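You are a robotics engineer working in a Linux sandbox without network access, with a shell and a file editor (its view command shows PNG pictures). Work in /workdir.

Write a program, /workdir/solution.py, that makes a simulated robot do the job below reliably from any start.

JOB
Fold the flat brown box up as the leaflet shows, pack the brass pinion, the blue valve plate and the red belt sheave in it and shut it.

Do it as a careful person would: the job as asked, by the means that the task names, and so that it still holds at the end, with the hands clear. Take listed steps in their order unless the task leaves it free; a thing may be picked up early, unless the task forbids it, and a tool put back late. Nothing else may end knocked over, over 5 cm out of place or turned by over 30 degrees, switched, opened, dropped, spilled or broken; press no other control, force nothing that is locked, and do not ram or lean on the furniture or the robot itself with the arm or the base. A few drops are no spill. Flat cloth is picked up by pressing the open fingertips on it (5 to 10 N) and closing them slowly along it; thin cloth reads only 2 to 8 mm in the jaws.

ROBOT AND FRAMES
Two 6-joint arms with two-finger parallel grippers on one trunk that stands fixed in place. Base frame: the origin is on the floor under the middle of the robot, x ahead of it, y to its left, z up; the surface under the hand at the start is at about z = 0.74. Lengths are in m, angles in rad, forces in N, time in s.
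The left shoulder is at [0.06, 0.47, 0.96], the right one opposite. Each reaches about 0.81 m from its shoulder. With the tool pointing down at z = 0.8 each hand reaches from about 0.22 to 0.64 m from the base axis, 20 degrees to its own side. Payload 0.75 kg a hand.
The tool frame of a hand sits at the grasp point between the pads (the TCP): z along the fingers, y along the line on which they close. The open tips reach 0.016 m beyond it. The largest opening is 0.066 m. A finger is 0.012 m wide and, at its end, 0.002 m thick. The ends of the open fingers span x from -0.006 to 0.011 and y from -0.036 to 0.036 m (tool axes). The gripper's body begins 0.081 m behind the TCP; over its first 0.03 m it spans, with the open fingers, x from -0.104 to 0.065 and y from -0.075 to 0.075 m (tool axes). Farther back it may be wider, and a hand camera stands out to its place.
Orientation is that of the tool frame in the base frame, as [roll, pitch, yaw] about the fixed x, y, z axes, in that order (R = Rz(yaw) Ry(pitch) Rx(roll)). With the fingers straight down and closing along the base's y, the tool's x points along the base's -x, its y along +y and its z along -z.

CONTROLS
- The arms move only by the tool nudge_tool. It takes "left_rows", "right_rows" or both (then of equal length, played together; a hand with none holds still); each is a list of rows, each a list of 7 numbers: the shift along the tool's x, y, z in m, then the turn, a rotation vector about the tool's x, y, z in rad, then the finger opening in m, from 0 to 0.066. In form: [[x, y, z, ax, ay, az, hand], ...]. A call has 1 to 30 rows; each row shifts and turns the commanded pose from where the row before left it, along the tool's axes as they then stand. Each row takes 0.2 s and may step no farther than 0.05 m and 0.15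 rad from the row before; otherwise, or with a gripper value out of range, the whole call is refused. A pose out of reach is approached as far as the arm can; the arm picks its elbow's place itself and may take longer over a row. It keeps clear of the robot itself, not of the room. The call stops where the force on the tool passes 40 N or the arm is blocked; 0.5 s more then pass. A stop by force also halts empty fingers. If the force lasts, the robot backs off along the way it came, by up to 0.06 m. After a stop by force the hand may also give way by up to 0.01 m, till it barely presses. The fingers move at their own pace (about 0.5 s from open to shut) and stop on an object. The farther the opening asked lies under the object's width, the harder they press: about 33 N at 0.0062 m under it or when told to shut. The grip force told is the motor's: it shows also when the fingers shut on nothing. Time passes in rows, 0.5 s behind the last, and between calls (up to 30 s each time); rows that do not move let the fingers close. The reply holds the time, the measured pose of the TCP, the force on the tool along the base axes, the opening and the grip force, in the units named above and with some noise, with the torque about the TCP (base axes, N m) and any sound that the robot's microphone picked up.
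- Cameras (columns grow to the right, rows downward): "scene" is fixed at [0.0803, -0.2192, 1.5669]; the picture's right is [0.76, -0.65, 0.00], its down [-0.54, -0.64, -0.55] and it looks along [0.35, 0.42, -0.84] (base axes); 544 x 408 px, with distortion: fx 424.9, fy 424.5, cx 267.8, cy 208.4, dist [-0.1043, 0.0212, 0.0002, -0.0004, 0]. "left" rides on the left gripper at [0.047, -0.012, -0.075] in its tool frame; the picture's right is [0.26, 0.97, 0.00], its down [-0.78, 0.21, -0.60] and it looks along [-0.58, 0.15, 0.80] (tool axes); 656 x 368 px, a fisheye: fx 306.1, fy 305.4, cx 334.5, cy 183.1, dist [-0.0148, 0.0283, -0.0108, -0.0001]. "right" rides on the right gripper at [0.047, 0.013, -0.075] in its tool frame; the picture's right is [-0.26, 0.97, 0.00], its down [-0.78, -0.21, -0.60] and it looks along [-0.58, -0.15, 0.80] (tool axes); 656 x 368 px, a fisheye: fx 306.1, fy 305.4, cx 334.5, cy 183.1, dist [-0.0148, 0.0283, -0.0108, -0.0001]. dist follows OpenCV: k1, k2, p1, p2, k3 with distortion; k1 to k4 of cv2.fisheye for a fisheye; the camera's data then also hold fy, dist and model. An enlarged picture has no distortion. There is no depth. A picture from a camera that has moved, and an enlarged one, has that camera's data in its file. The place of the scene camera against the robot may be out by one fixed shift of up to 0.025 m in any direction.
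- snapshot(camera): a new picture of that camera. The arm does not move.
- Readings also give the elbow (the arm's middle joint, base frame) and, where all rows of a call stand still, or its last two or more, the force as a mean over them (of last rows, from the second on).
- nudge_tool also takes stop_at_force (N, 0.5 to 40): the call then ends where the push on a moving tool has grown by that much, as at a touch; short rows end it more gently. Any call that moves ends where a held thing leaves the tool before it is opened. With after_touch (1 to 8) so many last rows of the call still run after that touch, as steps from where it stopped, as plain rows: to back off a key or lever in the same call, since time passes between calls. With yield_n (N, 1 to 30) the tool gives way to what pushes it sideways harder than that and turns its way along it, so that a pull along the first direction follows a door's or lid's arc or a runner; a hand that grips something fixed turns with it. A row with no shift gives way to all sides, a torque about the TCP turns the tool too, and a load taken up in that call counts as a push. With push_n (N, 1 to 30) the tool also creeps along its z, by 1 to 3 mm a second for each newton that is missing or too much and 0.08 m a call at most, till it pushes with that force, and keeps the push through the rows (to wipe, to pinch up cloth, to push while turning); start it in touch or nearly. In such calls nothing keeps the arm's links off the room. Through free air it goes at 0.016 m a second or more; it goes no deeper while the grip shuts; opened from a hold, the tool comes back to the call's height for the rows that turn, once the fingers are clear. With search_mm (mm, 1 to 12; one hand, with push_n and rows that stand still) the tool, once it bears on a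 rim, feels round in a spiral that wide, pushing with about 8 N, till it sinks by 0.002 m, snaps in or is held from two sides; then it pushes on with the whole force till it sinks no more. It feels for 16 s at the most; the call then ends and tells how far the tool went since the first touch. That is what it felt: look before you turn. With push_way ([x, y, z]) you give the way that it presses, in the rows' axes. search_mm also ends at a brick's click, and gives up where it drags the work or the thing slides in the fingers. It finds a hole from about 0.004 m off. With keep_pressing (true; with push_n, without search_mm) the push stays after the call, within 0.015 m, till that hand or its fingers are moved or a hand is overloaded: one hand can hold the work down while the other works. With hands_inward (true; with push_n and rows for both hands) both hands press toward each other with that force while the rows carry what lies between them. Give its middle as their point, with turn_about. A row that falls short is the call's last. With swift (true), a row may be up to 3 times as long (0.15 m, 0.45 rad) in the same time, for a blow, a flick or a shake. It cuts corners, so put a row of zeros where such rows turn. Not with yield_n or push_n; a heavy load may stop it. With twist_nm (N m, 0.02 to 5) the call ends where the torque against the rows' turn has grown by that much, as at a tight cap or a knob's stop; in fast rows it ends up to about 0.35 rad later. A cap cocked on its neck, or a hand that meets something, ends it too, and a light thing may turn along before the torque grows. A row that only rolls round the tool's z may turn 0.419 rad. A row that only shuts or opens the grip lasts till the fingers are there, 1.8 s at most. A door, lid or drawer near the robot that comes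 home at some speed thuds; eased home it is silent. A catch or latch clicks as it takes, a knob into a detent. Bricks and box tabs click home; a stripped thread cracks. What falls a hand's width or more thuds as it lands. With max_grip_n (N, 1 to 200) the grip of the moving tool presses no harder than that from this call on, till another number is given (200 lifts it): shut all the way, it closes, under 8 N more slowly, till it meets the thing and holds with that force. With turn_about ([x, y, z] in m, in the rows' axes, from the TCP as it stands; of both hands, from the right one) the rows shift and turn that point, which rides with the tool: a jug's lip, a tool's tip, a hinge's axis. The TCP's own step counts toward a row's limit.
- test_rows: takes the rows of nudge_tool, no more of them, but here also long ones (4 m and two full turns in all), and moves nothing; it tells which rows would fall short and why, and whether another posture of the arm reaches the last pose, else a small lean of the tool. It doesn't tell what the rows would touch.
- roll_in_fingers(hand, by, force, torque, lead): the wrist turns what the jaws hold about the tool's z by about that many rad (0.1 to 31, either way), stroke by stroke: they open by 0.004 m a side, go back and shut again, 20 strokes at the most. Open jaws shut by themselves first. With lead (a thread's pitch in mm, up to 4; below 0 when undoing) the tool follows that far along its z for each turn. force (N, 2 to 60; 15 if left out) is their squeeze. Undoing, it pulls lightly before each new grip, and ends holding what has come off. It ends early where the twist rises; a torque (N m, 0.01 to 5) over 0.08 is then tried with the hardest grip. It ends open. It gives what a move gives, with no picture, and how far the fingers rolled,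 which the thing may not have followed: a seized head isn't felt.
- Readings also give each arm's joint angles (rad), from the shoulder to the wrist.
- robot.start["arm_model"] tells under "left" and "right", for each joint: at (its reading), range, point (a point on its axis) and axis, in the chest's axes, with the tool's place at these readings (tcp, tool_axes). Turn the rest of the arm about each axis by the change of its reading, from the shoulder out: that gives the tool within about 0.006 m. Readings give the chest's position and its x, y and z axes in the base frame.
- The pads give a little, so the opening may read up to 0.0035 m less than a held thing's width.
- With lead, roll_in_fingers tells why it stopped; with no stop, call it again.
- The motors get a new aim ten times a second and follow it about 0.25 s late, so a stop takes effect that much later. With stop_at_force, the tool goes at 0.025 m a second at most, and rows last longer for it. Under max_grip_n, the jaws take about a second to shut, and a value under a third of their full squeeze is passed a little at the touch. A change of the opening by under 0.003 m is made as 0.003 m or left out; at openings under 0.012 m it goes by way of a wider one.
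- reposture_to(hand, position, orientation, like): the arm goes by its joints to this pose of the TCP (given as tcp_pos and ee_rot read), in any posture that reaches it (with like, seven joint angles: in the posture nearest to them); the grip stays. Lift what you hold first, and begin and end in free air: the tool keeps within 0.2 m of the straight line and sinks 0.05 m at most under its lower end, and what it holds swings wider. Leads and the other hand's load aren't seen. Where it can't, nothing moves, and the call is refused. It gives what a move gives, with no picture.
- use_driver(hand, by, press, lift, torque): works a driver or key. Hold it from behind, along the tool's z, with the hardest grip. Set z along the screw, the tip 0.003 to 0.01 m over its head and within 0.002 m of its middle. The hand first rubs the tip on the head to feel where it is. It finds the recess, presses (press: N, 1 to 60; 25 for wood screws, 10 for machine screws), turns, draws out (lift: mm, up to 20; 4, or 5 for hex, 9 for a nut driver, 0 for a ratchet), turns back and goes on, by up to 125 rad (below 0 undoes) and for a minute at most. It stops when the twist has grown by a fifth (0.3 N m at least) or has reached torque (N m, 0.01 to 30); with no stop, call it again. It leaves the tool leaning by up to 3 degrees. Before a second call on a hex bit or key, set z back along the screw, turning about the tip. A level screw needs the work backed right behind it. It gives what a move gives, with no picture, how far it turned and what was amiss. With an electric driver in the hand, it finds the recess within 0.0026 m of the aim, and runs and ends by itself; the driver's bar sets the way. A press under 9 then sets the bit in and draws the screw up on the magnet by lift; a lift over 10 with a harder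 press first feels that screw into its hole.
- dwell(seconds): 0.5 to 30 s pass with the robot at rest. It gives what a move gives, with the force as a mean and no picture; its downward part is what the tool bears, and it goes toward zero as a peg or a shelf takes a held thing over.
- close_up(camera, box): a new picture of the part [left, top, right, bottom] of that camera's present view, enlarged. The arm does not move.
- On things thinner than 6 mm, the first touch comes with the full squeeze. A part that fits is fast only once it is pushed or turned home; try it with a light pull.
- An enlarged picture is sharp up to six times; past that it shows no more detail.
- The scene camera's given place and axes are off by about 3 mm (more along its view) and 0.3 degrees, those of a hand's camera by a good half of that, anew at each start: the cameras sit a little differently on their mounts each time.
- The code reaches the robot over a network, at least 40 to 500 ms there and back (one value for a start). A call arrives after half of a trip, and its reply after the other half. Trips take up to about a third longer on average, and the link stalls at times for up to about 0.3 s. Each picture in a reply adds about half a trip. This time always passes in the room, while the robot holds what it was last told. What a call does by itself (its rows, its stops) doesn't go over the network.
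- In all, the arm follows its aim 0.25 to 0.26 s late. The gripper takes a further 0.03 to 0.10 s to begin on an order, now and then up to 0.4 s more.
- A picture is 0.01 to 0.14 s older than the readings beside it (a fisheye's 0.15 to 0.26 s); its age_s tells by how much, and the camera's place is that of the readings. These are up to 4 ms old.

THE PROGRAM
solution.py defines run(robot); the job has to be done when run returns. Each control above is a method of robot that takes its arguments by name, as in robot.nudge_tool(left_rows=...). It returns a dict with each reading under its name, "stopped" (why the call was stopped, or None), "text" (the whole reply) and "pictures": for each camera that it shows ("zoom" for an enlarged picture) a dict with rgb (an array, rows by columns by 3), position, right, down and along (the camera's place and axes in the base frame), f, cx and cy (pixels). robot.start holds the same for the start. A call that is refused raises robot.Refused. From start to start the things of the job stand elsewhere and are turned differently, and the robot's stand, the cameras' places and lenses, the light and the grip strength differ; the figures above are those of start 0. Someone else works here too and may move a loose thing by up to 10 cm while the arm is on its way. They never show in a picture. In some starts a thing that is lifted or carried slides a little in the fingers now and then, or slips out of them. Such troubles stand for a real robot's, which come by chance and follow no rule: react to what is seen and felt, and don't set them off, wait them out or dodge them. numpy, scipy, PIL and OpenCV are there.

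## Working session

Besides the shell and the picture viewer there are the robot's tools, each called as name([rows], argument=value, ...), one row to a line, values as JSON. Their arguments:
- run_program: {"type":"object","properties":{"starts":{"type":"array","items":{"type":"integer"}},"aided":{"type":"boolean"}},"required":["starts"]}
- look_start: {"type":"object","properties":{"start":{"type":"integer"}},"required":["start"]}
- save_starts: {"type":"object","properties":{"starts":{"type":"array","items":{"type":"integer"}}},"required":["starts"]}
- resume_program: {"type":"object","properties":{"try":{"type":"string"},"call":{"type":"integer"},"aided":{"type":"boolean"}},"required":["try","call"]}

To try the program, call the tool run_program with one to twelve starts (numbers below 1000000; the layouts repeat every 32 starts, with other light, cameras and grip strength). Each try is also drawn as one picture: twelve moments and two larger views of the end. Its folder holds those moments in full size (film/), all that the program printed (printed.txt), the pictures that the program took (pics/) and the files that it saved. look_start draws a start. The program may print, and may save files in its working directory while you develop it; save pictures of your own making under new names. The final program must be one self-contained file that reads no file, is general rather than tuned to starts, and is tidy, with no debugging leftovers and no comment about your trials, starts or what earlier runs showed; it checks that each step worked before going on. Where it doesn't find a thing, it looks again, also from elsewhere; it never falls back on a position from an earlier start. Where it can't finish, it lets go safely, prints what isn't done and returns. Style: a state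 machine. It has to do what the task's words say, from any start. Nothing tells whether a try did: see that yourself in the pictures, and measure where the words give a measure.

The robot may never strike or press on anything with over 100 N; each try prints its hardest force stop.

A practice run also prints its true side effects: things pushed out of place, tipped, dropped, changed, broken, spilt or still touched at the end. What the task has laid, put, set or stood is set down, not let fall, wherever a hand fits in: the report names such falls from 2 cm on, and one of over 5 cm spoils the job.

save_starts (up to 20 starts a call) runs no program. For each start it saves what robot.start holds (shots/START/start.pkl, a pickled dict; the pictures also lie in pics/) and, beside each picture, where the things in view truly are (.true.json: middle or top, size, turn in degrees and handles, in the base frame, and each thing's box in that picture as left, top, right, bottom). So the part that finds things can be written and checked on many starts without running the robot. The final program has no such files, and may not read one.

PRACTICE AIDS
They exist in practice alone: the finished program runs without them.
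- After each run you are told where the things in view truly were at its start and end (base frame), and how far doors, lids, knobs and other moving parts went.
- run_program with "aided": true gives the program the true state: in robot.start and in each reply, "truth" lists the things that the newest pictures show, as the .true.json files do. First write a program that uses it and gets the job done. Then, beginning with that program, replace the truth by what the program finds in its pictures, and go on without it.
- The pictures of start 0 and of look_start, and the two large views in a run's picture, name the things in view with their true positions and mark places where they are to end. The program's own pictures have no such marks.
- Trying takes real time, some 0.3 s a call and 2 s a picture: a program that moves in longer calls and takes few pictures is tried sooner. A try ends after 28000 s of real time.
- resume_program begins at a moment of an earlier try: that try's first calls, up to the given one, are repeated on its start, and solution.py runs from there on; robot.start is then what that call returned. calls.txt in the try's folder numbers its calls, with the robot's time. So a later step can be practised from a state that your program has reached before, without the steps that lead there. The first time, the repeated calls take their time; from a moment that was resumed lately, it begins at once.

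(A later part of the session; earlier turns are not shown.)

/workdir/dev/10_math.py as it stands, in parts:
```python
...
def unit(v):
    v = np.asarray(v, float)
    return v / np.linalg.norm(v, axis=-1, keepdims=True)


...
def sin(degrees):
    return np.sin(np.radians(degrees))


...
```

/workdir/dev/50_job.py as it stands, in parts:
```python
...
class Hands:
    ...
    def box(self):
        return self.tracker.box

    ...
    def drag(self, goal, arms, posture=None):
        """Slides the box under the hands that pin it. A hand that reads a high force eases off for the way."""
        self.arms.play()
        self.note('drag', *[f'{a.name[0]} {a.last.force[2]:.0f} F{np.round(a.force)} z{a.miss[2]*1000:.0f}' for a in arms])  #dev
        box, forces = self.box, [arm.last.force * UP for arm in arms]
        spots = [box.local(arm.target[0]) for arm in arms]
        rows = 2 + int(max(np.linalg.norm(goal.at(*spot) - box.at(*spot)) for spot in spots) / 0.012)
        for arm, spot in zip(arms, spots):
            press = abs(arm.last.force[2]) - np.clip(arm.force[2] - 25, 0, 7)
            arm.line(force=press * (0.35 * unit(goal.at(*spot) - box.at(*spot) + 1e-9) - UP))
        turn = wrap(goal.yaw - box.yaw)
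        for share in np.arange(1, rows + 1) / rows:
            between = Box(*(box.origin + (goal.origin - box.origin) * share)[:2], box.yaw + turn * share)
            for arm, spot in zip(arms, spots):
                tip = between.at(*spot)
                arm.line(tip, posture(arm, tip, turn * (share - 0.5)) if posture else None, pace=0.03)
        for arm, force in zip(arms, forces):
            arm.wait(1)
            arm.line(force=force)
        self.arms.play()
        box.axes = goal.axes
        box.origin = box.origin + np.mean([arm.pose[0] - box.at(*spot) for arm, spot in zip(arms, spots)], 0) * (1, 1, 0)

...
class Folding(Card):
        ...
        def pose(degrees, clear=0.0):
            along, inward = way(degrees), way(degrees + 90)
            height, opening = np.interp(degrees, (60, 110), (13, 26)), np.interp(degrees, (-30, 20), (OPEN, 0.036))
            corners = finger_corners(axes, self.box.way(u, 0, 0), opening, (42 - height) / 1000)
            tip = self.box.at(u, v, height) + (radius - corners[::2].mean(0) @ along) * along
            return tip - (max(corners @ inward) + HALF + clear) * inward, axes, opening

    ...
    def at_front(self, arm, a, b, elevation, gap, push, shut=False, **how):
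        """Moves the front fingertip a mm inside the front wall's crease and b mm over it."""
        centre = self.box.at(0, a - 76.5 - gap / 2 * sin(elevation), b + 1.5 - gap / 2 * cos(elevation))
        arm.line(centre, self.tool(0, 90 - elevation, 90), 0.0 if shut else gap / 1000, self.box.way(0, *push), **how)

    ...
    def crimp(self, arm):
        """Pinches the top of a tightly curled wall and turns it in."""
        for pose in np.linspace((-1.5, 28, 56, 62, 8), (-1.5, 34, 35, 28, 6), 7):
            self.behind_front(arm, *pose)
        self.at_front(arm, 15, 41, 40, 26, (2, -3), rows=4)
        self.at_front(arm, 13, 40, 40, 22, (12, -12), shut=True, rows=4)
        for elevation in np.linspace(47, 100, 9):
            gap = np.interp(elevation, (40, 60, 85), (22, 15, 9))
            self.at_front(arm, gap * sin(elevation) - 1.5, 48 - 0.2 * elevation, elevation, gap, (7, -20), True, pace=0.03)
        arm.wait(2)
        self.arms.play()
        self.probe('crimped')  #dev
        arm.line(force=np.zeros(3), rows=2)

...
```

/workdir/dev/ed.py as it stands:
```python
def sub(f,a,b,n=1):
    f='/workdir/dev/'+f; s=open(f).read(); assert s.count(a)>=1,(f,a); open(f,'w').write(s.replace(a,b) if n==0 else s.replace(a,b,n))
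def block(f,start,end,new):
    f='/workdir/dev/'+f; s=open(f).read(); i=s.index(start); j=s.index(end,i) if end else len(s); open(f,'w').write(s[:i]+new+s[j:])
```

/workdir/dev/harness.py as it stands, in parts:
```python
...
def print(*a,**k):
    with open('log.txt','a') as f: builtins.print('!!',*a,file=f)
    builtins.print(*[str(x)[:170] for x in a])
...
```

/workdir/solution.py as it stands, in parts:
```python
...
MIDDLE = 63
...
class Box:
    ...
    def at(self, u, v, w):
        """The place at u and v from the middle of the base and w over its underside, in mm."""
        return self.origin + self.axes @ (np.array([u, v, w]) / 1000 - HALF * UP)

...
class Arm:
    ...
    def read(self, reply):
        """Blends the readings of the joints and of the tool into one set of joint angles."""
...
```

```bash
cd /workdir && sed -n 1521,1885p solution.py
```

```text
        expected = part.place
        over = expected - 0.075 * axes[:, 2] + 0.012 * axes[:, 0]
        self.hover(self.picker, over, axes, opening)
        self.survey(part)
        self.hover(self.picker, over, axes, opening)
        return np.linalg.norm(part.place - expected) < 0.015

    def back_off(self, part):
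        """Rises from a part and looks where it lies now."""
        arm = self.picker
        self.rise(arm)
        tip, axes = arm.target
        arm.line(tip + 0.04 * axes[:, 0] + 0.02 * UP, opening=OPEN)
        self.survey(part)

    def slide(self, part, goal):
        """Draws a part over its support with the fingertips on its top."""
        arm = self.picker
        first, last = (self.upright(arm, place, 0) if part.place[0] > 0.3 else ry(0.35) @ DOWN
                       for place in (part.place, goal))
        if self.approach(part, first, 0.022):
            arm.line(part.place + 0.025 * UP)
            self.land(arm, part.place - 0.001 * UP, 8)
            way = (goal - part.place) * (1, 1, 0)
            arm.line(force=arm.last.force + 3 * unit(way))
            arm.line(arm.target[0] + way, last, pace=0.012)
            arm.wait(1)
            self.back_off(part)

    def handier(self, part, grip):
        """A place near the part, with a free way to it, where it is easier to take."""
        obstacles = self.obstacles(part)

        def worth(goal):
            clear = min(gap(obstacles, np.linspace(part.place, goal, 5)[1:]), self.table.footing(goal)) - part.radius
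            return min(grip(goal)[0], 0.01) + min(clear, 0.005) - 0.05 * np.linalg.norm(goal - part.place)

        return max((part.place + far * np.array([*way, 0]) for far in (0.03, 0.06, 0.09) for way in CIRCLE), key=worth)

    def pick(self, part, leans):
        """Tries to take a part and tells whether the fingers hold it."""
        arm = self.picker
        grip = partial(self.grip, part, leans=leans, obstacles=self.obstacles(part, self.walled))
        room, heading, lean = grip(part.place)
        if room < 0:
            self.slide(part, self.handier(part, grip))
            return False
        if not self.approach(part, leaning(heading, lean), OPEN):
            return False
        axes = leaning(heading + wrap(2 * (part.yaw - heading)) / 2 * (not part.round), lean)
        tip = part.place - 0.012 * UP + 0.002 * np.cross(axes[:, 1], UP)
        arm.line(tip + 0.025 * UP, axes, pace=0.02)
        arm.line(tip, pace=0.008)
        arm.wait(1)
        arm.wait(5, 0.0)
        self.arms.play()
        if abs(arm.opening - part.width) < 0.006:
            return True
        arm.wait(3, OPEN)
        self.back_off(part)
        return False

    @property
    def walled(self):
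        return bool(self.box.angle["far side"] > 45)

    def set_down(self, tip, axes):
        """Takes the held part there: low over the table, and higher only at the tray's walls."""
        arm = self.picker
        start, was = arm.target
        for share in np.linspace(0, 1, 2 + int(np.linalg.norm(tip - start) / 0.028)):
            point = start + share * (tip - start)
            apart = max(np.abs(self.box.local(point)[:2]) - (92, 77))
            point[2] = TABLE + np.interp(apart, (65, 95), (0.07 if self.walled else 0.04, 0.04))
            arm.line(point, was @ rotation(share * rotvec(was.T @ axes)), pace=0.03)
        arm.line(tip + 0.015 * UP, pace=0.015)
        arm.line(tip, pace=0.005)
        arm.line(force=-3 * UP, rows=2)
        self.arms.play(carrying=True)

    def carry(self, part, goal, heading):
        """Takes the part in the fingers to a place of its top's middle, or back if the way is barred."""
        arm = self.picker
        tip, axes = arm.target
        try:
            self.set_down(goal + (tip[2] - part.place[2]) * UP, rz(heading - np.arctan2(axes[1, 2], axes[0, 2])) @ axes)
        except Trouble as trouble:
            print(f"Carrying the {part.name}: {trouble}")
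            if arm.opening > part.width - 0.008:
                self.set_down(tip, axes)
        arm.line(opening=part.width + 0.012, force=np.zeros(3), rows=4)
        self.back_off(part)

    def berth(self, part):
        """The best free place that the hand can take a part to, and the leans with which it gets there."""
        arm, aside = self.picker, self.picker is self.right
        obstacles = self.obstacles(part, aside)

        def leans(goal):
            return [lean for lean in LEANS if leeway(arm, goal, outward(arm, goal), lean) > 0.012]

        def worth(goal):
            rim = min(self.table.footing(goal), self.table.clearance(goal) if aside else np.inf) - part.radius
            room = min(gap(obstacles, [goal]), 3 * rim, 0.07)
            return room - 0.03 * np.linalg.norm(goal - part.place) - 0.06 * max(0, goal[0] - 0.5)

        goal = max(filter(leans, PARKING if aside else HANDOVER), key=worth)
        if worth(goal) < 0.01:
            raise Trouble(f"there is no room for the {part.name}")
        return goal, leans(goal)

    def park(self, part):
        """Puts a part aside, clear of the ground that the folding takes."""
        for _ in range(10):
            beyond = part.place[1] > 0 and np.linalg.norm(part.place - self.right.shoulder) > 0.71
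            self.employ(self.left if beyond else self.right)
            handy = not beyond and self.grip(part, part.place, LEANS, self.obstacles(part, False))[0] > 0
            if handy and gap([GROUND], part.footprint) > 0:
                return
            goal, leans = self.berth(part)
            if self.pick(part, leans):
                self.carry(part, goal, outward(self.picker, goal))
        raise Trouble(f"the {part.name} could not be put aside")

    def pack(self, part):
        for _ in range(8):
            u, v, _ = self.box.local(part.place)
            if np.hypot(u - part.spot[0], v - part.spot[1]) < 12:
                return
            if abs(u) < 88 and abs(v) < 72:
                self.slide(part, self.box.at(*part.spot, 21))
            elif self.pick(part, LEANS[:1]):
                self.carry(part, self.box.at(*part.spot, 21), self.box.yaw + np.pi / 2)
        raise Trouble(f"the {part.name} could not be packed")

    def clear_ground(self):
        self.picker = self.look_out(*LOOKOUTS[0])
        self.survey(*self.parts)
        for part in sorted(self.parts, key=lambda part: part.place[1]) + self.parts:
            self.park(part)

    def pack_all(self):
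        self.stand_by(self.right)
        self.look()
        self.survey(*self.parts)
        for part in self.parts * 2:
            self.pack(part)


CLOSING = [{"back wall": 87, "lid": lid} for lid in range(92, 70, -4)]
LID_SHAPES = CLOSING + [{"back wall": wall, "lid": lid} for wall in range(0, 64, 9) for lid in range(0, 61, 5)]
EDGE_LEAN = (8, -18, 100)


class Undone(Trouble):
    """The work of an earlier state has to be done again."""

    def __init__(self, text, state):
        super().__init__(text)
        self.state = state


class Shutting(Card):
    """From the tray to the shut box."""

    def tow(self, x, y, slack=0.015, front=0.0):
        """Takes the front wall between the fingers and slides the tray there, square to the robot."""
        site = self.site(x, y, 0.0, front)
        for _ in range(5):
            if np.linalg.norm(self.box.origin - site.origin) < slack and abs(self.box.yaw) < 5 * slack:
                return
            near = np.linalg.norm(self.box.at(-30, -73, 290) - self.right.shoulder) < 0.59
            arm, goal = (self.right, site) if near else (self.left, self.site(0.37, 0.07, 0.0))
            self.stand_by(self.left if near else self.right)
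            self.hover(arm, self.box.at(0, -73, 0), self.tool(8, 0, 90), 0.05, SAFE if near else TABLE + 0.22)
            self.look(folds=[LID_SHAPES])
            arm.line(self.box.at(0, -73, 62), self.tool(8, 0, 90))
            arm.line(self.box.at(0, -73, 30), pace=0.012)
            arm.wait(5, 0.004)
            self.arms.play()
            if 0.006 < arm.opening < 0.013:
                self.box.origin, self.box.axes = goal.origin.copy(), goal.axes
                arm.line(self.box.at(0, -73, 30), self.tool(8, 0, 90), pace=0.01)
                arm.wait(2)
            arm.wait(3, 0.05)
            self.rise(arm, TABLE + (0.1 if near else 0.22))
            self.look(8, 4, [LID_SHAPES])
        raise Trouble("the tray does not come along")

    def astride(self, arm, point, finger, lean, opening, push, **how):
        """Moves the front (-1) or rear (1) fingertip of a hand that opens along the box to a point."""
        across = self.box.way(0, cos(lean), sin(lean))
        arm.line(point - finger * across * opening / 2, self.tool(0, lean, 90), opening, self.box.way(0, *push), **how)

    def lift_lid(self, arm, holder):
        """Brings the lid's edge high enough for a finger to get under it."""
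        for _ in range(5):
            if self.box.on("flap", 0, 302)[2] > TABLE + 0.014:
                return
            flap = Flap(self.box, "back wall", 0, 225.5, self.tool(*EDGE_LEAN), OPEN)
            self.raise_edge(arm, holder, flap, 11, 29)
            self.let_down(arm, holder, flap)
            self.look(folds=[sweep("lid", 0, 30)])
        raise Trouble("the lid's edge does not come up")

    def lead_lid(self, arm, slopes, places):
        """Swings the lid up with one finger, which is at these places on it at these slopes.

        While the back wall rises the finger has to move outward, or the lid's crease would buckle instead."""
        box = self.box
        back, first = box.angle["back wall"], box.angle["back wall"] + box.angle["lid"]
        behind = max(box.local(box.on("flap", 0, v))[1] for v in (265, 302)) + 12 + 20 * sin(first)
        _, v, w = np.maximum(box.local(box.on("lid", 0, np.interp(first, slopes, places), -16)), (0, -100, 5))
        self.hover(arm, box.at(0, behind - 16, w + 45), self.tool(0, -60, 90), OPEN, TABLE + 0.12)
        self.astride(arm, box.at(0, behind, w + 15), 1, -60, OPEN, (0, 0), pace=0.025)
        self.astride(arm, box.at(0, behind, w), 1, -60, OPEN, (0, 0), pace=0.008)
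        self.astride(arm, box.at(0, v, w), 1, -60, OPEN, (0, 0), pace=0.01)
        for slope in np.arange(slopes[-1], first, -4.5)[::-1]:
            wall = np.interp(slope, (first, max(112, first + 40)), (back, 90))
            box.angle.update({"back wall": wall, "lid": slope - wall})
            spot = box.on("lid", 0, np.interp(slope, slopes, places), -1.5)
            self.astride(arm, spot, 1, -60, OPEN, (-1.2 * sin(slope), 1.2 * cos(slope)), pace=0.03)

    def raise_back(self):
        """Swings the lid up until the back wall stands against the ears."""
        arm, holder = self.left, self.right
        self.stand_by(arm)
        self.tow(0.39, -0.01)
        if self.box.on("flap", 0, 302)[2] < TABLE + 0.05:
            self.hover(arm, self.box.at(0, 230, 0), self.tool(*EDGE_LEAN), OPEN)
        self.pin(holder, 0, 0, self.tool(0, 26, 0))
        self.check_hold(holder)
        self.lift_lid(arm, holder)
        self.lead_lid(arm, (30, 90, 112), (276, 289, 289))
        arm.wait(6)
        for slope, radius in [(slope, 210) for slope in range(100, 39, -10)] + [(35, 260)]:
            spot = self.box.at(0, 76.5 + radius * cos(slope), radius * sin(slope))
            self.astride(arm, spot, 1, -60, OPEN, (0, 0), pace=0.045)
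        self.arms.level()
        self.rise(holder, TABLE + 0.12)
        self.box.angle.update({"back wall": 38, "lid": 12})
        self.look(folds=[LID_SHAPES])
        if self.box.angle["back wall"] < 15:
            raise Trouble("the back wall did not come up")

    def lay_lid(self, u, v):
        """The right hand presses the lid down on the table and holds it there."""
        arm = self.right
        angles = {crease: self.box.angle[crease] for crease in ("back wall", "lid")}
        path = [self.box.copy({crease: angle * share for crease, angle in angles.items()}).on("lid", u, v, 3)
                for share in np.linspace(1.3, 0, 3 + int(abs(sum(angles.values())) / 4))]
        lean = next((lean for lean in range(26, 46, 2) if arm.stretch(path[-1], self.tool(0, lean, 0)) < 0.57), 46)
        self.hover(arm, path[0], self.tool(0, lean, 0), 0.0)
        for tip in path:
            arm.line(tip)
        self.land(arm, self.box.at(u, v, 2), 25)
        self.tracker.expect(dict.fromkeys(angles, 0), 0.5)

    def fold_wing(self, sign):
        wing, lean = SIDES[sign] + " wing", (-11 * sign, -28 if sign > 0 else -22, 180 + 10 * sign)
        self.stand_by(self.left)
        self.tow(0.39 if sign > 0 else 0.435, -0.11)
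        self.lay_lid(0, 148 if sign > 0 else 140)
        self.arms.level()
        self.hover(self.left, self.box.at(0, 280, 0), self.tool(*lean), OPEN)
        self.hover(self.left, self.box.at(100 * sign, 195, 0), self.tool(*lean), OPEN)
        self.check_hold(self.right, [sweep(wing, 0, 120)] if self.box.angle[wing] > 5 else ())
        self.fold_up(wing, 38.5, (195, lean, OPEN), (222, lean, 0.03), 90.5, 95, 0.14)

    def fold_flap(self):
        """The flap is left half way: its spring is what keeps the lid shut."""
        self.tow(0.435, -0.11, 0.04)
        self.hover(self.left, self.box.at(0, 310, 0), self.tool(*EDGE_LEAN), OPEN)
        self.arms.level()
        self.lay_lid(-25, 178)
        self.look()
        self.fold_up("flap", 37, (5, EDGE_LEAN, OPEN), (40, (0, -26, 90), 0.024), 42, 50, 0.2)

    def on_flap(self, lid, flap, radius):
        """The place on the flap's outer face, so many mm from its crease, with the back wall upright."""
        return self.box.copy({"back wall": 90, "lid": lid, "flap": flap}).on("flap", 0, 265 + radius, -1.5)

    def lower_lid(self, arm, holder):
        """Swings the lid over the tray. The hand on the rim then goes round the flap to a place over it."""
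        self.lead_lid(arm, (30, 95, 115, 145), (240, 247, 247, 233))
        box = self.box
        for share in (0.8, 0.6, 0.4, 0.2, 0):
            self.astride(arm, box.on("lid", 0, 226 + 7 * share, -1.5), 1, -60, share * OPEN, (-0.5, -0.9))
        self.arms.level()
        holder.line(force=np.zeros(3), rows=2)
        holder.line(box.at(0, -76, 56), pace=0.008)
        holder.line(box.at(0, -150, 80), pace=0.03)
        self.arms.level()
        self.astride(arm, box.copy({"lid": 61}).on("lid", 0, 225, -1.5), 1, -60, 0.0, (-0.5, -0.9), rows=4)
        self.astride(holder, box.at(0, -165, 125), -1, 22, 0.036, (0, 0), pace=0.03)
        self.astride(holder, box.at(0, -140, 135), -1, 22, 0.036, (0, 0))
        self.tracker.expect({"back wall": 88}, 1)
        self.tracker.expect({"lid": 65}, 3)
        if self.tracker.misfit(self.check_hold(arm)) > 0.1:
            raise Trouble("the lid has slipped off the finger")
        if self.lid_under(arm) < 58:
            raise Undone("the lid meets something on its way down", State.FAR_WING)

    def lid_under(self, arm):
        """The angle of the lid, as told by the fingertips on it."""
        _, v, w = self.box.local(arm.pose[0])
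        return np.degrees(np.arctan2(76.5 - v, w - 48))

    def tuck_flap(self, arm, other):
        """One finger bends the flap in behind the front wall, the other keeps the lid down; the other hand backs the box."""
        box, go = self.box, partial(self.astride, arm)
        lid, rest = self.lid_under(other), box.angle["flap"]
        go(self.on_flap(lid, rest, 19) + box.way(0, -0.01, 0.02), -1, 22, 0.036, (0, 0))
        go(self.on_flap(lid, rest, 19), -1, 22, 0.036, (0, 0), pace=0.007)
        go(self.on_flap(lid + 1, rest + 14, 19), -1, 22, 0.036, (1.2, -1), rows=4)
        self.arms.level()
        other.line(other.target[0] + box.way(0, 0.025, 0.01), force=np.zeros(3), rows=2)
        other.line(box.at(0, 100, 75), self.tool(0, -45, 90), pace=0.035)
        other.line(box.at(0, 95, 32), pace=0.02)
        other.line(box.at(0, 79, 32), force=box.way(0, -2, 0), pace=0.005)
        self.arms.level()
        go(self.on_flap(66, 105, 19), -1, 22, 0.036, (6, -2), rows=7)
        other.line(force=box.way(0, -5, 0), rows=7)
        arm.wait(2)
        for lid in np.linspace(66, 77, 7)[1:]:
            go(self.on_flap(lid, 105, 19), -1, np.interp(lid, (66, 72), (22, 18)), 0.036, (6, -2))
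        arm.wait(2)
        self.arms.level()
        other.line(force=box.way(0, -1, 0), rows=3)
        for share in np.linspace(0, 1, 4):
            go(box.at(0, -29, 64), 1, 16 - 16 * share, 0.036 + 0.01 * share, (4 * (1 - share), -2))
        for share in np.linspace(0.2, 1, 5):
            go(box.at(0, -29, 64 - 16 * share), 1, 0, min(0.058, 0.046 + 0.02 * share), (0, -2))
        for force in range(2, 11):
            arm.line(force=-force * UP, rows=2)
            self.arms.play()
            if box.local(arm.pose[0])[2] < 49:
                break

    def shut_lid(self):
        self.stand_by(self.left)
        if self.box.angle["back wall"] < 75:
            self.tow(0.39, -0.01, front=0.1)
            self.pin(self.right, 0, -63, self.tool(0, 60, 90), 15, 47)
            self.check_hold(self.right, [LID_SHAPES] + [sweep("flap", 0, 90)] * int(self.box.angle["back wall"] > 20))
            if self.box.angle["flap"] < 42:
                raise Undone("the flap has been bent back", State.FLAP)
            self.lower_lid(self.left, self.right)
            self.tuck_flap(self.right, self.left)
            self.left.line(self.box.at(0, 110, 45), force=np.zeros(3))
        else:
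            self.pin(self.right, 0, -45, self.tool(8, 0, 90), 6, 46)
        self.stand_by(self.left, self.right)
        self.left.wait(10)
        self.tracker.expect({**CLOSING[0], "flap": 87}, 4)
        scores = self.tracker.scan(self.look(8, 3, [LID_SHAPES]), CLOSING)
        if self.box.angle["back wall"] < 75 or scores[:2].max() < scores.max() - 300:
            raise Trouble("the lid did not stay down")


class State(Enum):
    FIND = "find the box"
    CLEAR = "put the parts aside"
    TURN = "turn the blank round"
    PLACE = "slide the box into reach"
```

```bash
cd /workdir && awk 'length>120 {print NR": "length": "$0}' solution.py; python3 - <<'E'
import ast,re,collections
src=open('solution.py').read(); t=ast.parse(src)
words=collections.Counter(re.findall(r'[A-Za-z_]\w*',src))
for n in ast.walk(t):
    if isinstance(n,(ast.FunctionDef,ast.ClassDef)) and words[n.name]<2: print('unused def',n.name)
    if isinstance(n,ast.alias) and words[(n.asname or n.name).split('.')[0]]<2: print('unused import',n.name)
for n in t.body:
    if isinstance(n,ast.Assign):
        for x in ast.walk(n.targets[0]):
            if isinstance(x,ast.Name) and words[x.id]<2: print('unused const',x.id)
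for f in ast.walk(t):
    if isinstance(f,ast.FunctionDef):
        st={x.id for x in ast.walk(f) if isinstance(x,ast.Name) and isinstance(x.ctx,ast.Store)}|{a.arg for a in f.args.args}
        ld={x.id for x in ast.walk(f) if isinstance(x,ast.Name) and isinstance(x.ctx,ast.Load)}
        u=st-ld-{'_','self'}
        if u: print(f.name,'unused',u)
attrs_st={x.attr for x in ast.walk(t) if isinstance(x,ast.Attribute) and isinstance(x.ctx,ast.Store)}
attrs_ld={x.attr for x in ast.walk(t) if isinstance(x,ast.Attribute) and isinstance(x.ctx,ast.Load)}
print('attr unused',attrs_st-attrs_ld)
E
for s in 173 187; do grep -n -B3 -A4 'HALT.*held' runs/132_start$s/log.txt | grep -A4 -B4 'Carrying' | cut -c1-260; done
```

```text
476: 124:         self.card = (self.warmth > 0.22) & (self.warmth < 0.8) & (np.abs(self.yellowness - 0.6) < 0.25) & (self.bright > 35)
992: 121:         box.origin = box.origin + np.mean([arm.pose[0] - box.at(*spot) for arm, spot in zip(arms, spots)], 0) * (1, 1, 0)
1014: 121:         """The first of these points of the card that is fit to be pressed on, here and at the goal, or else the best."""
1054: 122:             return [self.box.at(0, MIDDLE, 2) + radius * way for way in ways for radius in np.arange(0.17, 0.085, -0.005)]
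1341: 121:         """Rolls the inner wall over the ears: close to the ridge until the wall top is set, then with a longer lever."""
1358: 123:             self.at_front(arm, gap * sin(elevation) - 1.5, 48 - 0.2 * elevation, elevation, gap, (7, -20), True, pace=0.03)
1830: 125:         """One finger bends the flap in behind the front wall, the other keeps the lid down; the other hand backs the box."""
attr unused set()
```

View /workdir/dev/leaflet.png

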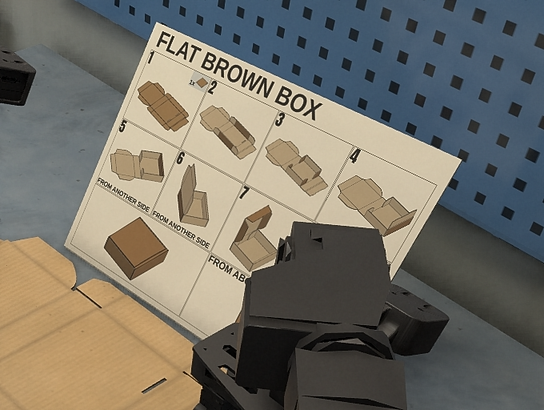

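```bash
cd /workdir && for s in 173 187; do echo == $s; grep -n -B5 -A5 'Carrying' runs/132_start$s/log.txt | cut -c1-230; done
```

```text
== 173
80-   shut BW=34 L=13 @=[0.391, -0.011]0 | l [-3 274 176] e[-2 1 -2] F[7 -1 -3] g66.1 | r [121 -302  2] e[-4 0 -5] F[-7 -2 5] g45.6
81-   set  | l [-3 274 176] e[-2 1 -2] F[7 -1 -4] g66.1 | r [-33 -31  4] e[-1 -3 -5] F[0 -1 2] g45.6
82-  seen 192 brass [0.357, -0.039] 0.87[1 0] 0.57[0 5] | blue [0.473, -0.234] 0.00 0.83[2 3]5 | red [0.375, -0.233] 0.00 0.89[1 2]
83-  seen 195 brass [0.357, -0.039] -0.26 0.59[1 4] | blue [0.473, -0.234] 0.84[2 1]-1 0.84[2 2]2 | red [0.375, -0.233] 0.00 0.85[1 1]
84-   shut  | l [-3 274 176] e[-2 1 -2] F[5 -1 -3] g66.1 | r [82 -221  3] e[-2 2 -3] F[0 0 2] g39.5
85:!! Carrying the blue valve plate: a move was cut short: stopped in row 7 (right hand): the held thing left the tool; the commanded pose is now the measured one
86-  seen 200 brass [0.357, -0.039] 0.13 0.60[1 5] | blue [0.472, -0.194] 0.87[2 1]-2 0.86[2 3]4 | red [0.375, -0.233] 0.00 0.89[1 2]
87-  seen 203 brass [0.357, -0.039] 0.02 0.58[1 5] | blue [0.472, -0.194] 0.89[2 2]1 0.85[2 3]4 | red [0.375, -0.233] 0.00 0.89[1 2]
88-   shut  | l [-3 275 176] e[0 0 0] F[-1 -1 -1] g66.1 | r [79 -184  2] e[-3 -2 -4] F[-5 -2 4] g39.5
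89-   set  | l [-3 275 176] e[0 0 0] F[0 0 0] g66.1 | r [35 -3 5] e[0 -3 -4] F[-1 -2 6] g39.5
90-  seen 208 brass [0.357, -0.039] 0.89[1 1] 0.57[0 4] | blue [0.425, -0.011] 0.71[1 1]0 0.52[ 167 -545]-69 | red [0.375, -0.233] 0.00 0.88[1 2]
== 187
76-   shut BW=34 L=12 @=[0.389, -0.013]0 | l [-2 274 178] e[-2 0 0] F[6 0 -3] g65.8 | r [213 -171  3] e[-2 -1 -3] F[-11 -5  5] g46.5
77-   set  | l [-2 274 178] e[-2 0 0] F[6 -1 -3] g65.8 | r [-34 -30  4] e[-2 -2 -5] F[2 3 2] g46.5
78-  seen 190 brass [0.355, -0.044] 0.75[-1  1] 0.39 | blue [0.395, -0.233] 0.00 0.43 | red [0.495, -0.236] 0.00 0.91[2 4]
79-  seen 193 brass [0.355, -0.044] 0.46 0.84[0 5] | blue [0.395, -0.233] 0.87[1 2]2 0.43 | red [0.495, -0.236] 0.89[2 2] 0.48
80-   shut  | l [-2 274 178] e[-2 0 0] F[6 -1 -3] g65.8 | r [ 6 -219  4] e[-2 -1 -2] F[-2 -2 6] g39.5
81:!! Carrying the blue valve plate: a move was cut short: stopped in row 6 (right hand): the held thing left the tool; the commanded pose is now the measured one
82-  seen 198 brass [0.355, -0.044] 0.44 0.83[0 5] | blue [0.397, -0.22] 0.58[-1  2]0 0.44 | red [0.495, -0.236] 0.89[1 2] 0.91[2 4]
83-  seen 201 brass [0.355, -0.044] 0.45 0.84[0 5] | blue [0.397, -0.22] 0.87[1 2]0 0.43 | red [0.495, -0.236] 0.85[2 2] 0.44
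84-   shut  | l [-2 274 178] e[0 0 0] F[1 1 0] g65.8 | r [ 8 -206  5] e[-1 -1 -1] F[0 0 2] g39.5
85-   set  | l [-2 274 178] e[0 0 0] F[0 0 0] g65.8 | r [36 -1 8] e[1 -1 -1] F[2 2 8] g39.5
86-  seen 206 brass [0.355, -0.044] 0.88[-2  1] 0.82[0 5] | blue [0.424, -0.015] 0.70[-1  2]2 0.44 | red [0.495, -0.236] 0.00 0.91[2 4]
```

```bash
cd /workdir && python3 - <<'E'
exec(open('dev/ed.py').read())
sub('10_math.py','return v / np.linalg.norm(v, axis=-1, keepdims=True)','return v / np.maximum(np.linalg.norm(v, axis=-1, keepdims=True), 1e-12)')
sub('50_job.py','unit(goal.at(*spot) - box.at(*spot) + 1e-9)','unit(goal.at(*spot) - box.at(*spot))')
sub('40_sight.py','''        self.card = (self.warmth > 0.22) & (self.warmth < 0.8) & (np.abs(self.yellowness - 0.6) < 0.25) & (self.bright > 35)
''','''        brown = (self.warmth > 0.22) & (self.warmth < 0.8) & (np.abs(self.yellowness - 0.6) < 0.25)
        self.card = brown & (self.bright > 35)
''')
sub('50_job.py','''        box.origin = box.origin + np.mean([arm.pose[0] - box.at(*spot) for arm, spot in zip(arms, spots)], 0) * (1, 1, 0)
''','''        moved = np.mean([arm.pose[0] - box.at(*spot) for arm, spot in zip(arms, spots)], 0)
        box.origin = box.origin + moved * (1, 1, 0)
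''')
sub('50_job.py','"""The first of these points of the card that is fit to be pressed on, here and at the goal, or else the best."""','"""The first of these points that is fit to be pressed on, here and at the goal, or else the best."""')
sub('50_job.py','''            return [self.box.at(0, MIDDLE, 2) + radius * way for way in ways for radius in np.arange(0.17, 0.085, -0.005)]
''','''            return [self.box.at(0, MIDDLE, 2) + far * way for way in ways for far in np.arange(0.17, 0.085, -0.005)]
''')
sub('50_job.py','"""Rolls the inner wall over the ears: close to the ridge until the wall top is set, then with a longer lever."""','"""Rolls the inner wall over the ears: near the ridge until the wall top is set, then with a longer lever."""')
sub('50_job.py','''            gap = np.interp(elevation, (40, 60, 85), (22, 15, 9))
            self.at_front(arm, gap * sin(elevation) - 1.5, 48 - 0.2 * elevation, elevation, gap, (7, -20), True, pace=0.03)
''','''            gap, height = np.interp(elevation, (40, 60, 85), (22, 15, 9)), 48 - 0.2 * elevation
            self.at_front(arm, gap * sin(elevation) - 1.5, height, elevation, gap, (7, -20), shut=True, pace=0.03)
''')
sub('70_lid.py','"""One finger bends the flap in behind the front wall, the other keeps the lid down; the other hand backs the box."""','"""One finger bends the flap in behind the front wall, one keeps the lid down; the other hand backs the box."""')
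E
sed -i 's/; python3 -m pyflakes solution.py 2>&1 | head//' dev/final; dev/final; awk 'length>120 {print NR": "length}' solution.py; grep -n -i 'dev\b\|probe(\|note(\|truth\|open(' solution.py; tail -8 solution.py; cp solution.py dev/old/c16a/solution_final.py
```

```text
1988 solution.py
                if isinstance(trouble, Undone) and troubles[state] < TRIES:
                    state = trouble.state
        left = [later.value for later in ORDER[ORDER.index(state):-1]]
        print("Not done: " + ", ".join(left) if left else "The box is folded, packed and shut.")


def run(robot):
    Job(robot).run()
```

run_program(starts=[216,217,218,219,220,221,222,223,224,225,226,227])

```text
start 216: the program ran to its end; ended at 746 s after 294 calls; force stops 0; side effects: none; picture: runs/133_start216/film.png
truly, at the start (base frame, m): flat brown box middle [0.449, 0.104, 0.741], turned 5.0 degrees; brass pinion middle [0.519, -0.194, 0.749], turned -149.0 degrees; flat brown box inside top [0.449, 0.105, 0.743], turned 5.0 degrees; blue valve plate middle [0.428, -0.156, 0.749], turned -5.0 degrees; red belt sheave middle [0.604, -0.146, 0.749], turned 140.0 degrees; flat brown box left front ear middle [0.344, -0.007, 0.741], turned to -0.0 degrees (shut 90.0, open 0.0); flat brown box inner wall middle [0.462, -0.046, 0.741], turned to 0.0 degrees (shut 90.0, open 0.0); flat brown box left side middle [0.336, 0.094, 0.741], turned to 0.0 degrees (shut 90.0, open 0.0); flat brown box wall top middle [0.46, -0.021, 0.741], turned to -0.0 degrees (shut 90.0, open 0.0); flat brown box left back ear middle [0.328, 0.193, 0.741], turned to 0.0 degrees (shut 90.0, open 0.0); flat brown box front wall middle [0.458, 0.005, 0.741], turned to -0.0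 degrees (shut 90.0, open 0.0); flat brown box back wall middle [0.441, 0.203, 0.741], turned to -0.0 degrees (shut 90.0, open 0.0); flat brown box left lid wing middle [0.329, 0.291, 0.741], turned to 0.0 degrees (shut 90.0, open 0.0); flat brown box right front ear middle [0.571, 0.012, 0.741], turned to -0.0 degrees (shut 90.0, open 0.0); flat brown box lid middle [0.433, 0.296, 0.741], turned to 0.0 degrees (shut 90.0, open 0.0); flat brown box right side middle [0.563, 0.113, 0.741], turned to 0.0 degrees (shut 90.0, open 0.0)
truly, at the end (base frame, m): flat brown box wall top middle [0.39, -0.09, 0.787], turned to 90.1 degrees (shut 90.0, open 0.0); flat brown box front wall middle [0.39, -0.093, 0.764], turned to 89.3 degrees (shut 90.0, open 0.0); flat brown box lid flap middle [0.39, -0.081, 0.768], turned to 86.7 degrees (shut 90.0, open 0.0); flat brown box inner wall middle [0.39, -0.086, 0.764], turned to 89.0 degrees (shut 90.0, open 0.0); flat brown box lid middle [0.39, -0.009, 0.786], turned to 92.9 degrees (shut 90.0, open 0.0); flat brown box left lid wing middle [0.304, -0.012, 0.769], turned to 95.3 degrees (shut 90.0, open 0.0); flat brown box left side middle [0.298, -0.016, 0.764], turned to 89.4 degrees (shut 90.0, open 0.0); flat brown box right side middle [0.481, -0.016, 0.764], turned to 90.2 degrees (shut 90.0, open 0.0); flat brown box back wall middle [0.39, 0.062, 0.764], turned to 87.3 degrees (shut 90.0, open 0.0); flat brown box left back ear middle [0.323, 0.057, 0.764], turned to 89.4 degrees (shut 90.0, open 0.0)
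truly, parts that move: flat brown box left front ear turns from 90 (shut) to 0 (open) degrees: -0 at the start, -33.9 to 132.5 on the way, 89.6 at the end; flat brown box inner wall turns from 90 (shut) to 0 (open) degrees: 0 at the start, -0.4 to 108.7 on the way, 89 at the end; flat brown box left side turns from 90 (shut) to 0 (open) degrees: 0 at the start, 0 to 148.1 on the way, 89.4 at the end; flat brown box wall top turns from 90 (shut) to 0 (open) degrees: -0 at the start, -0.1 to 98 on the way, 90.1 at the end; flat brown box left back ear turns from 90 (shut) to 0 (open) degrees: 0 at the start, -33.9 to 139.4 on the way, 89.4 at the end; flat brown box front wall turns from 90 (shut) to 0 (open) degrees: -0 at the start, -0 to 90.7 on the way, 89.3 at the end; flat brown box back wall turns from 90 (shut) to 0 (open) degrees: -0 at the start, -0.1 to 90.6 on the way, 87.3 at the end; flat brown box left lid wing turns from 90 (shut) to 0 (open) degrees: 0 at the start, 0 to 163.3 on the way, 95.3 at the end
The box is folded, packed and shut.

start 217: the program ran to its end; ended at 690 s after 345 calls; force stops 0; side effects: none; picture: runs/133_start217/film.png
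truly, at the start (base frame, m): flat brown box middle [0.437, 0.119, 0.741], turned -173.0 degrees; brass pinion middle [0.566, -0.262, 0.749], turned 81.0 degrees; flat brown box inside top [0.437, 0.117, 0.743], turned -173.0 degrees; blue valve plate middle [0.346, -0.183, 0.749], turned -91.0 degrees; red belt sheave middle [0.445, -0.294, 0.749], turned 108.0 degrees; flat brown box right side middle [0.324, 0.105, 0.741], turned to 0.0 degrees (shut 90.0, open 0.0); flat brown box right back ear middle [0.336, 0.007, 0.741], turned to 0.0 degrees (shut 90.0, open 0.0); flat brown box right lid wing middle [0.358, -0.089, 0.741], turned to 0.0 degrees (shut 90.0, open 0.0); flat brown box lid flap middle [0.472, -0.162, 0.741], turned to 0.0 degrees (shut 90.0, open 0.0); flat brown box right front ear middle [0.311, 0.206, 0.741], turned to -0.0 degrees (shut 90.0, open 0.0); flat brown box back wall middle [0.45, 0.02, 0.741], turned to -0.0 degrees (shut 90.0, open 0.0); flat brown box lid middle [0.461, -0.073, 0.741], turned to 0.0 degrees (shut 90.0, open 0.0); flat brown box front wall middle [0.425, 0.217, 0.741], turned to -0.0 degrees (shut 90.0, open 0.0); flat brown box wall top middle [0.422, 0.243, 0.741], turned to -0.0 degrees (shut 90.0, open 0.0); flat brown box inner wall middle [0.418, 0.268, 0.741], turned to 0.0 degrees (shut 90.0, open 0.0); flat brown box left side middle [0.55, 0.133, 0.741], turned to 0.0 degrees (shut 90.0, open 0.0)
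truly, at the end (base frame, m): flat brown box wall top middle [0.396, -0.089, 0.786], turned to 92.1 degrees (shut 90.0, open 0.0); flat brown box front wall middle [0.396, -0.092, 0.764], turned to 89.4 degrees (shut 90.0, open 0.0); flat brown box inner wall middle [0.396, -0.085, 0.764], turned to 87.0 degrees (shut 90.0, open 0.0); flat brown box lid flap middle [0.396, -0.081, 0.765], turned to 85.4 degrees (shut 90.0, open 0.0); flat brown box lid middle [0.396, -0.008, 0.785], turned to 94.2 degrees (shut 90.0, open 0.0); flat brown box left lid wing middle [0.31, -0.011, 0.767], turned to 93.8 degrees (shut 90.0, open 0.0); flat brown box left side middle [0.305, -0.016, 0.764], turned to 91.3 degrees (shut 90.0, open 0.0); flat brown box right lid wing middle [0.481, -0.011, 0.767], turned to 95.3 degrees (shut 90.0, open 0.0); flat brown box right side middle [0.487, -0.015, 0.764], turned to 91.2 degrees (shut 90.0, open 0.0); flat brown box back wall middle [0.395, 0.062, 0.764], turned to 87.3 degrees (shut 90.0, open 0.0)
truly, parts that move: flat brown box right side turns from 90 (shut) to 0 (open) degrees: 0 at the start, -0.1 to 151.3 on the way, 91.2 at the end; flat brown box right back ear turns from 90 (shut) to 0 (open) degrees: 0 at the start, -45.3 to 132.8 on the way, 89.5 at the end; flat brown box right lid wing turns from 90 (shut) to 0 (open) degrees: 0 at the start, 0 to 167.3 on the way, 95.3 at the end; flat brown box lid flap turns from 90 (shut) to 0 (open) degrees: 0 at the start, 0 to 103.4 on the way, 85.4 at the end; flat brown box right front ear turns from 90 (shut) to 0 (open) degrees: -0 at the start, -45.4 to 140.3 on the way, 89.6 at the end; flat brown box back wall turns from 90 (shut) to 0 (open) degrees: -0 at the start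, -0.1 to 90.6 on the way, 87.3 at the end; flat brown box lid turns from 90 (shut) to 0 (open) degrees: 0 at the start, -0.1 to 94.2 on the way, 94.2 at the end; flat brown box front wall turns from 90 (shut) to 0 (open) degrees: -0 at the start, -0.1 to 90.6 on the way, 89.4 at the end
Trying to find the box: a move was cut short: right hand out of reach, approached as far as the arm can: row 12 (row 12: the arm can't take that pose from this posture; short by 0.007 m and 0.105 rad)
The box is folded, packed and shut.

start 218: the program ran to its end; ended at 688 s after 360 calls; force stops 0; side effects: none; picture: runs/133_start218/film.png
truly, at the start (base frame, m): flat brown box middle [0.334, 0.156, 0.741], turned 81.0 degrees; brass pinion middle [0.397, -0.048, 0.749], turned 127.0 degrees; flat brown box inside top [0.332, 0.156, 0.743], turned 81.0 degrees; blue valve plate middle [0.575, 0.263, 0.749], turned -134.0 degrees; red belt sheave middle [0.518, 0.022, 0.749], turned -82.0 degrees; flat brown box left side middle [0.315, 0.043, 0.741], turned to 0.0 degrees (shut 90.0, open 0.0); flat brown box right side middle [0.352, 0.269, 0.741], turned to 0.0 degrees (shut 90.0, open 0.0); flat brown box left front ear middle [0.416, 0.027, 0.741], turned to -0.0 degrees (shut 90.0, open 0.0); flat brown box right front ear middle [0.453, 0.252, 0.741], turned to -0.0 degrees (shut 90.0, open 0.0); flat brown box right back ear middle [0.255, 0.285, 0.741], turned to 0.0 degrees (shut 90.0, open 0.0); flat brown box front wall middle [0.432, 0.14, 0.741], turned to -0.0 degrees (shut 90.0, open 0.0); flat brown box left back ear middle [0.218, 0.06, 0.741], turned to 0.0 degrees (shut 90.0, open 0.0); flat brown box wall top middle [0.457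, 0.136, 0.741], turned to -0.0 degrees (shut 90.0, open 0.0); flat brown box back wall middle [0.236, 0.172, 0.741], turned to -0.0 degrees (shut 90.0, open 0.0); flat brown box inner wall middle [0.482, 0.132, 0.741], turned to -0.0 degrees (shut 90.0, open 0.0); flat brown box right lid wing middle [0.157, 0.291, 0.741], turned to 0.0 degrees (shut 90.0, open 0.0)
truly, at the end (base frame, m): flat brown box middle [0.4, 0.007, 0.741], turned 0.0 degrees; flat brown box wall top middle [0.4, -0.066, 0.787], turned to 90.1 degrees (shut 90.0, open 0.0); flat brown box lid flap middle [0.4, -0.058, 0.777], turned to 89.2 degrees (shut 90.0, open 0.0); flat brown box front wall middle [0.4, -0.07, 0.764], turned to 89.3 degrees (shut 90.0, open 0.0); flat brown box lid middle [0.4, 0.015, 0.791], turned to 89.4 degrees (shut 90.0, open 0.0); leaflet middle [0.568, 0.545, 0.873], turned -47.0 degrees; flat brown box left side middle [0.309, 0.008, 0.764], turned to 90.0 degrees (shut 90.0, open 0.0); flat brown box right lid wing middle [0.486, 0.01, 0.774], turned to 93.0 degrees (shut 90.0, open 0.0); flat brown box right side middle [0.492, 0.007, 0.764], turned to 89.9 degrees (shut 90.0, open 0.0); flat brown box back wall middle [0.401, 0.085, 0.764], turned to 86.9 degrees (shut 90.0, open 0.0)
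truly, parts that move: flat brown box left side turns from 90 (shut) to 0 (open) degrees: 0 at the start, -0.2 to 149.8 on the way, 90 at the end; flat brown box right side turns from 90 (shut) to 0 (open) degrees: 0 at the start, -0.1 to 151 on the way, 89.9 at the end; flat brown box left front ear turns from 90 (shut) to 0 (open) degrees: -0 at the start, -40.4 to 132.3 on the way, 89.6 at the end; flat brown box right front ear turns from 90 (shut) to 0 (open) degrees: -0 at the start, -43 to 140.5 on the way, 89.6 at the end; flat brown box right back ear turns from 90 (shut) to 0 (open) degrees: 0 at the start, -42.9 to 129.9 on the way, 89.9 at the end; flat brown box front wall turns from 90 (shut) to 0 (open) degrees: -0 at the start, -0.1 to 90.6 on the way, 89.3 at the end; flat brown box left back ear turns from 90 (shut) to 0 (open) degrees: 0 at the start, -40.3 to 137.8 on the way, 89.7 at the end; flat brown box wall top turns from 90 (shut) to 0 (open) degrees: -0 at the start, -0.1 to 98 on the way, 90.1 at the end
The box is folded, packed and shut.

start 219: the program ran to its end; ended at 604 s after 296 calls; force stops 0; side effects: none; picture: runs/133_start219/film.png
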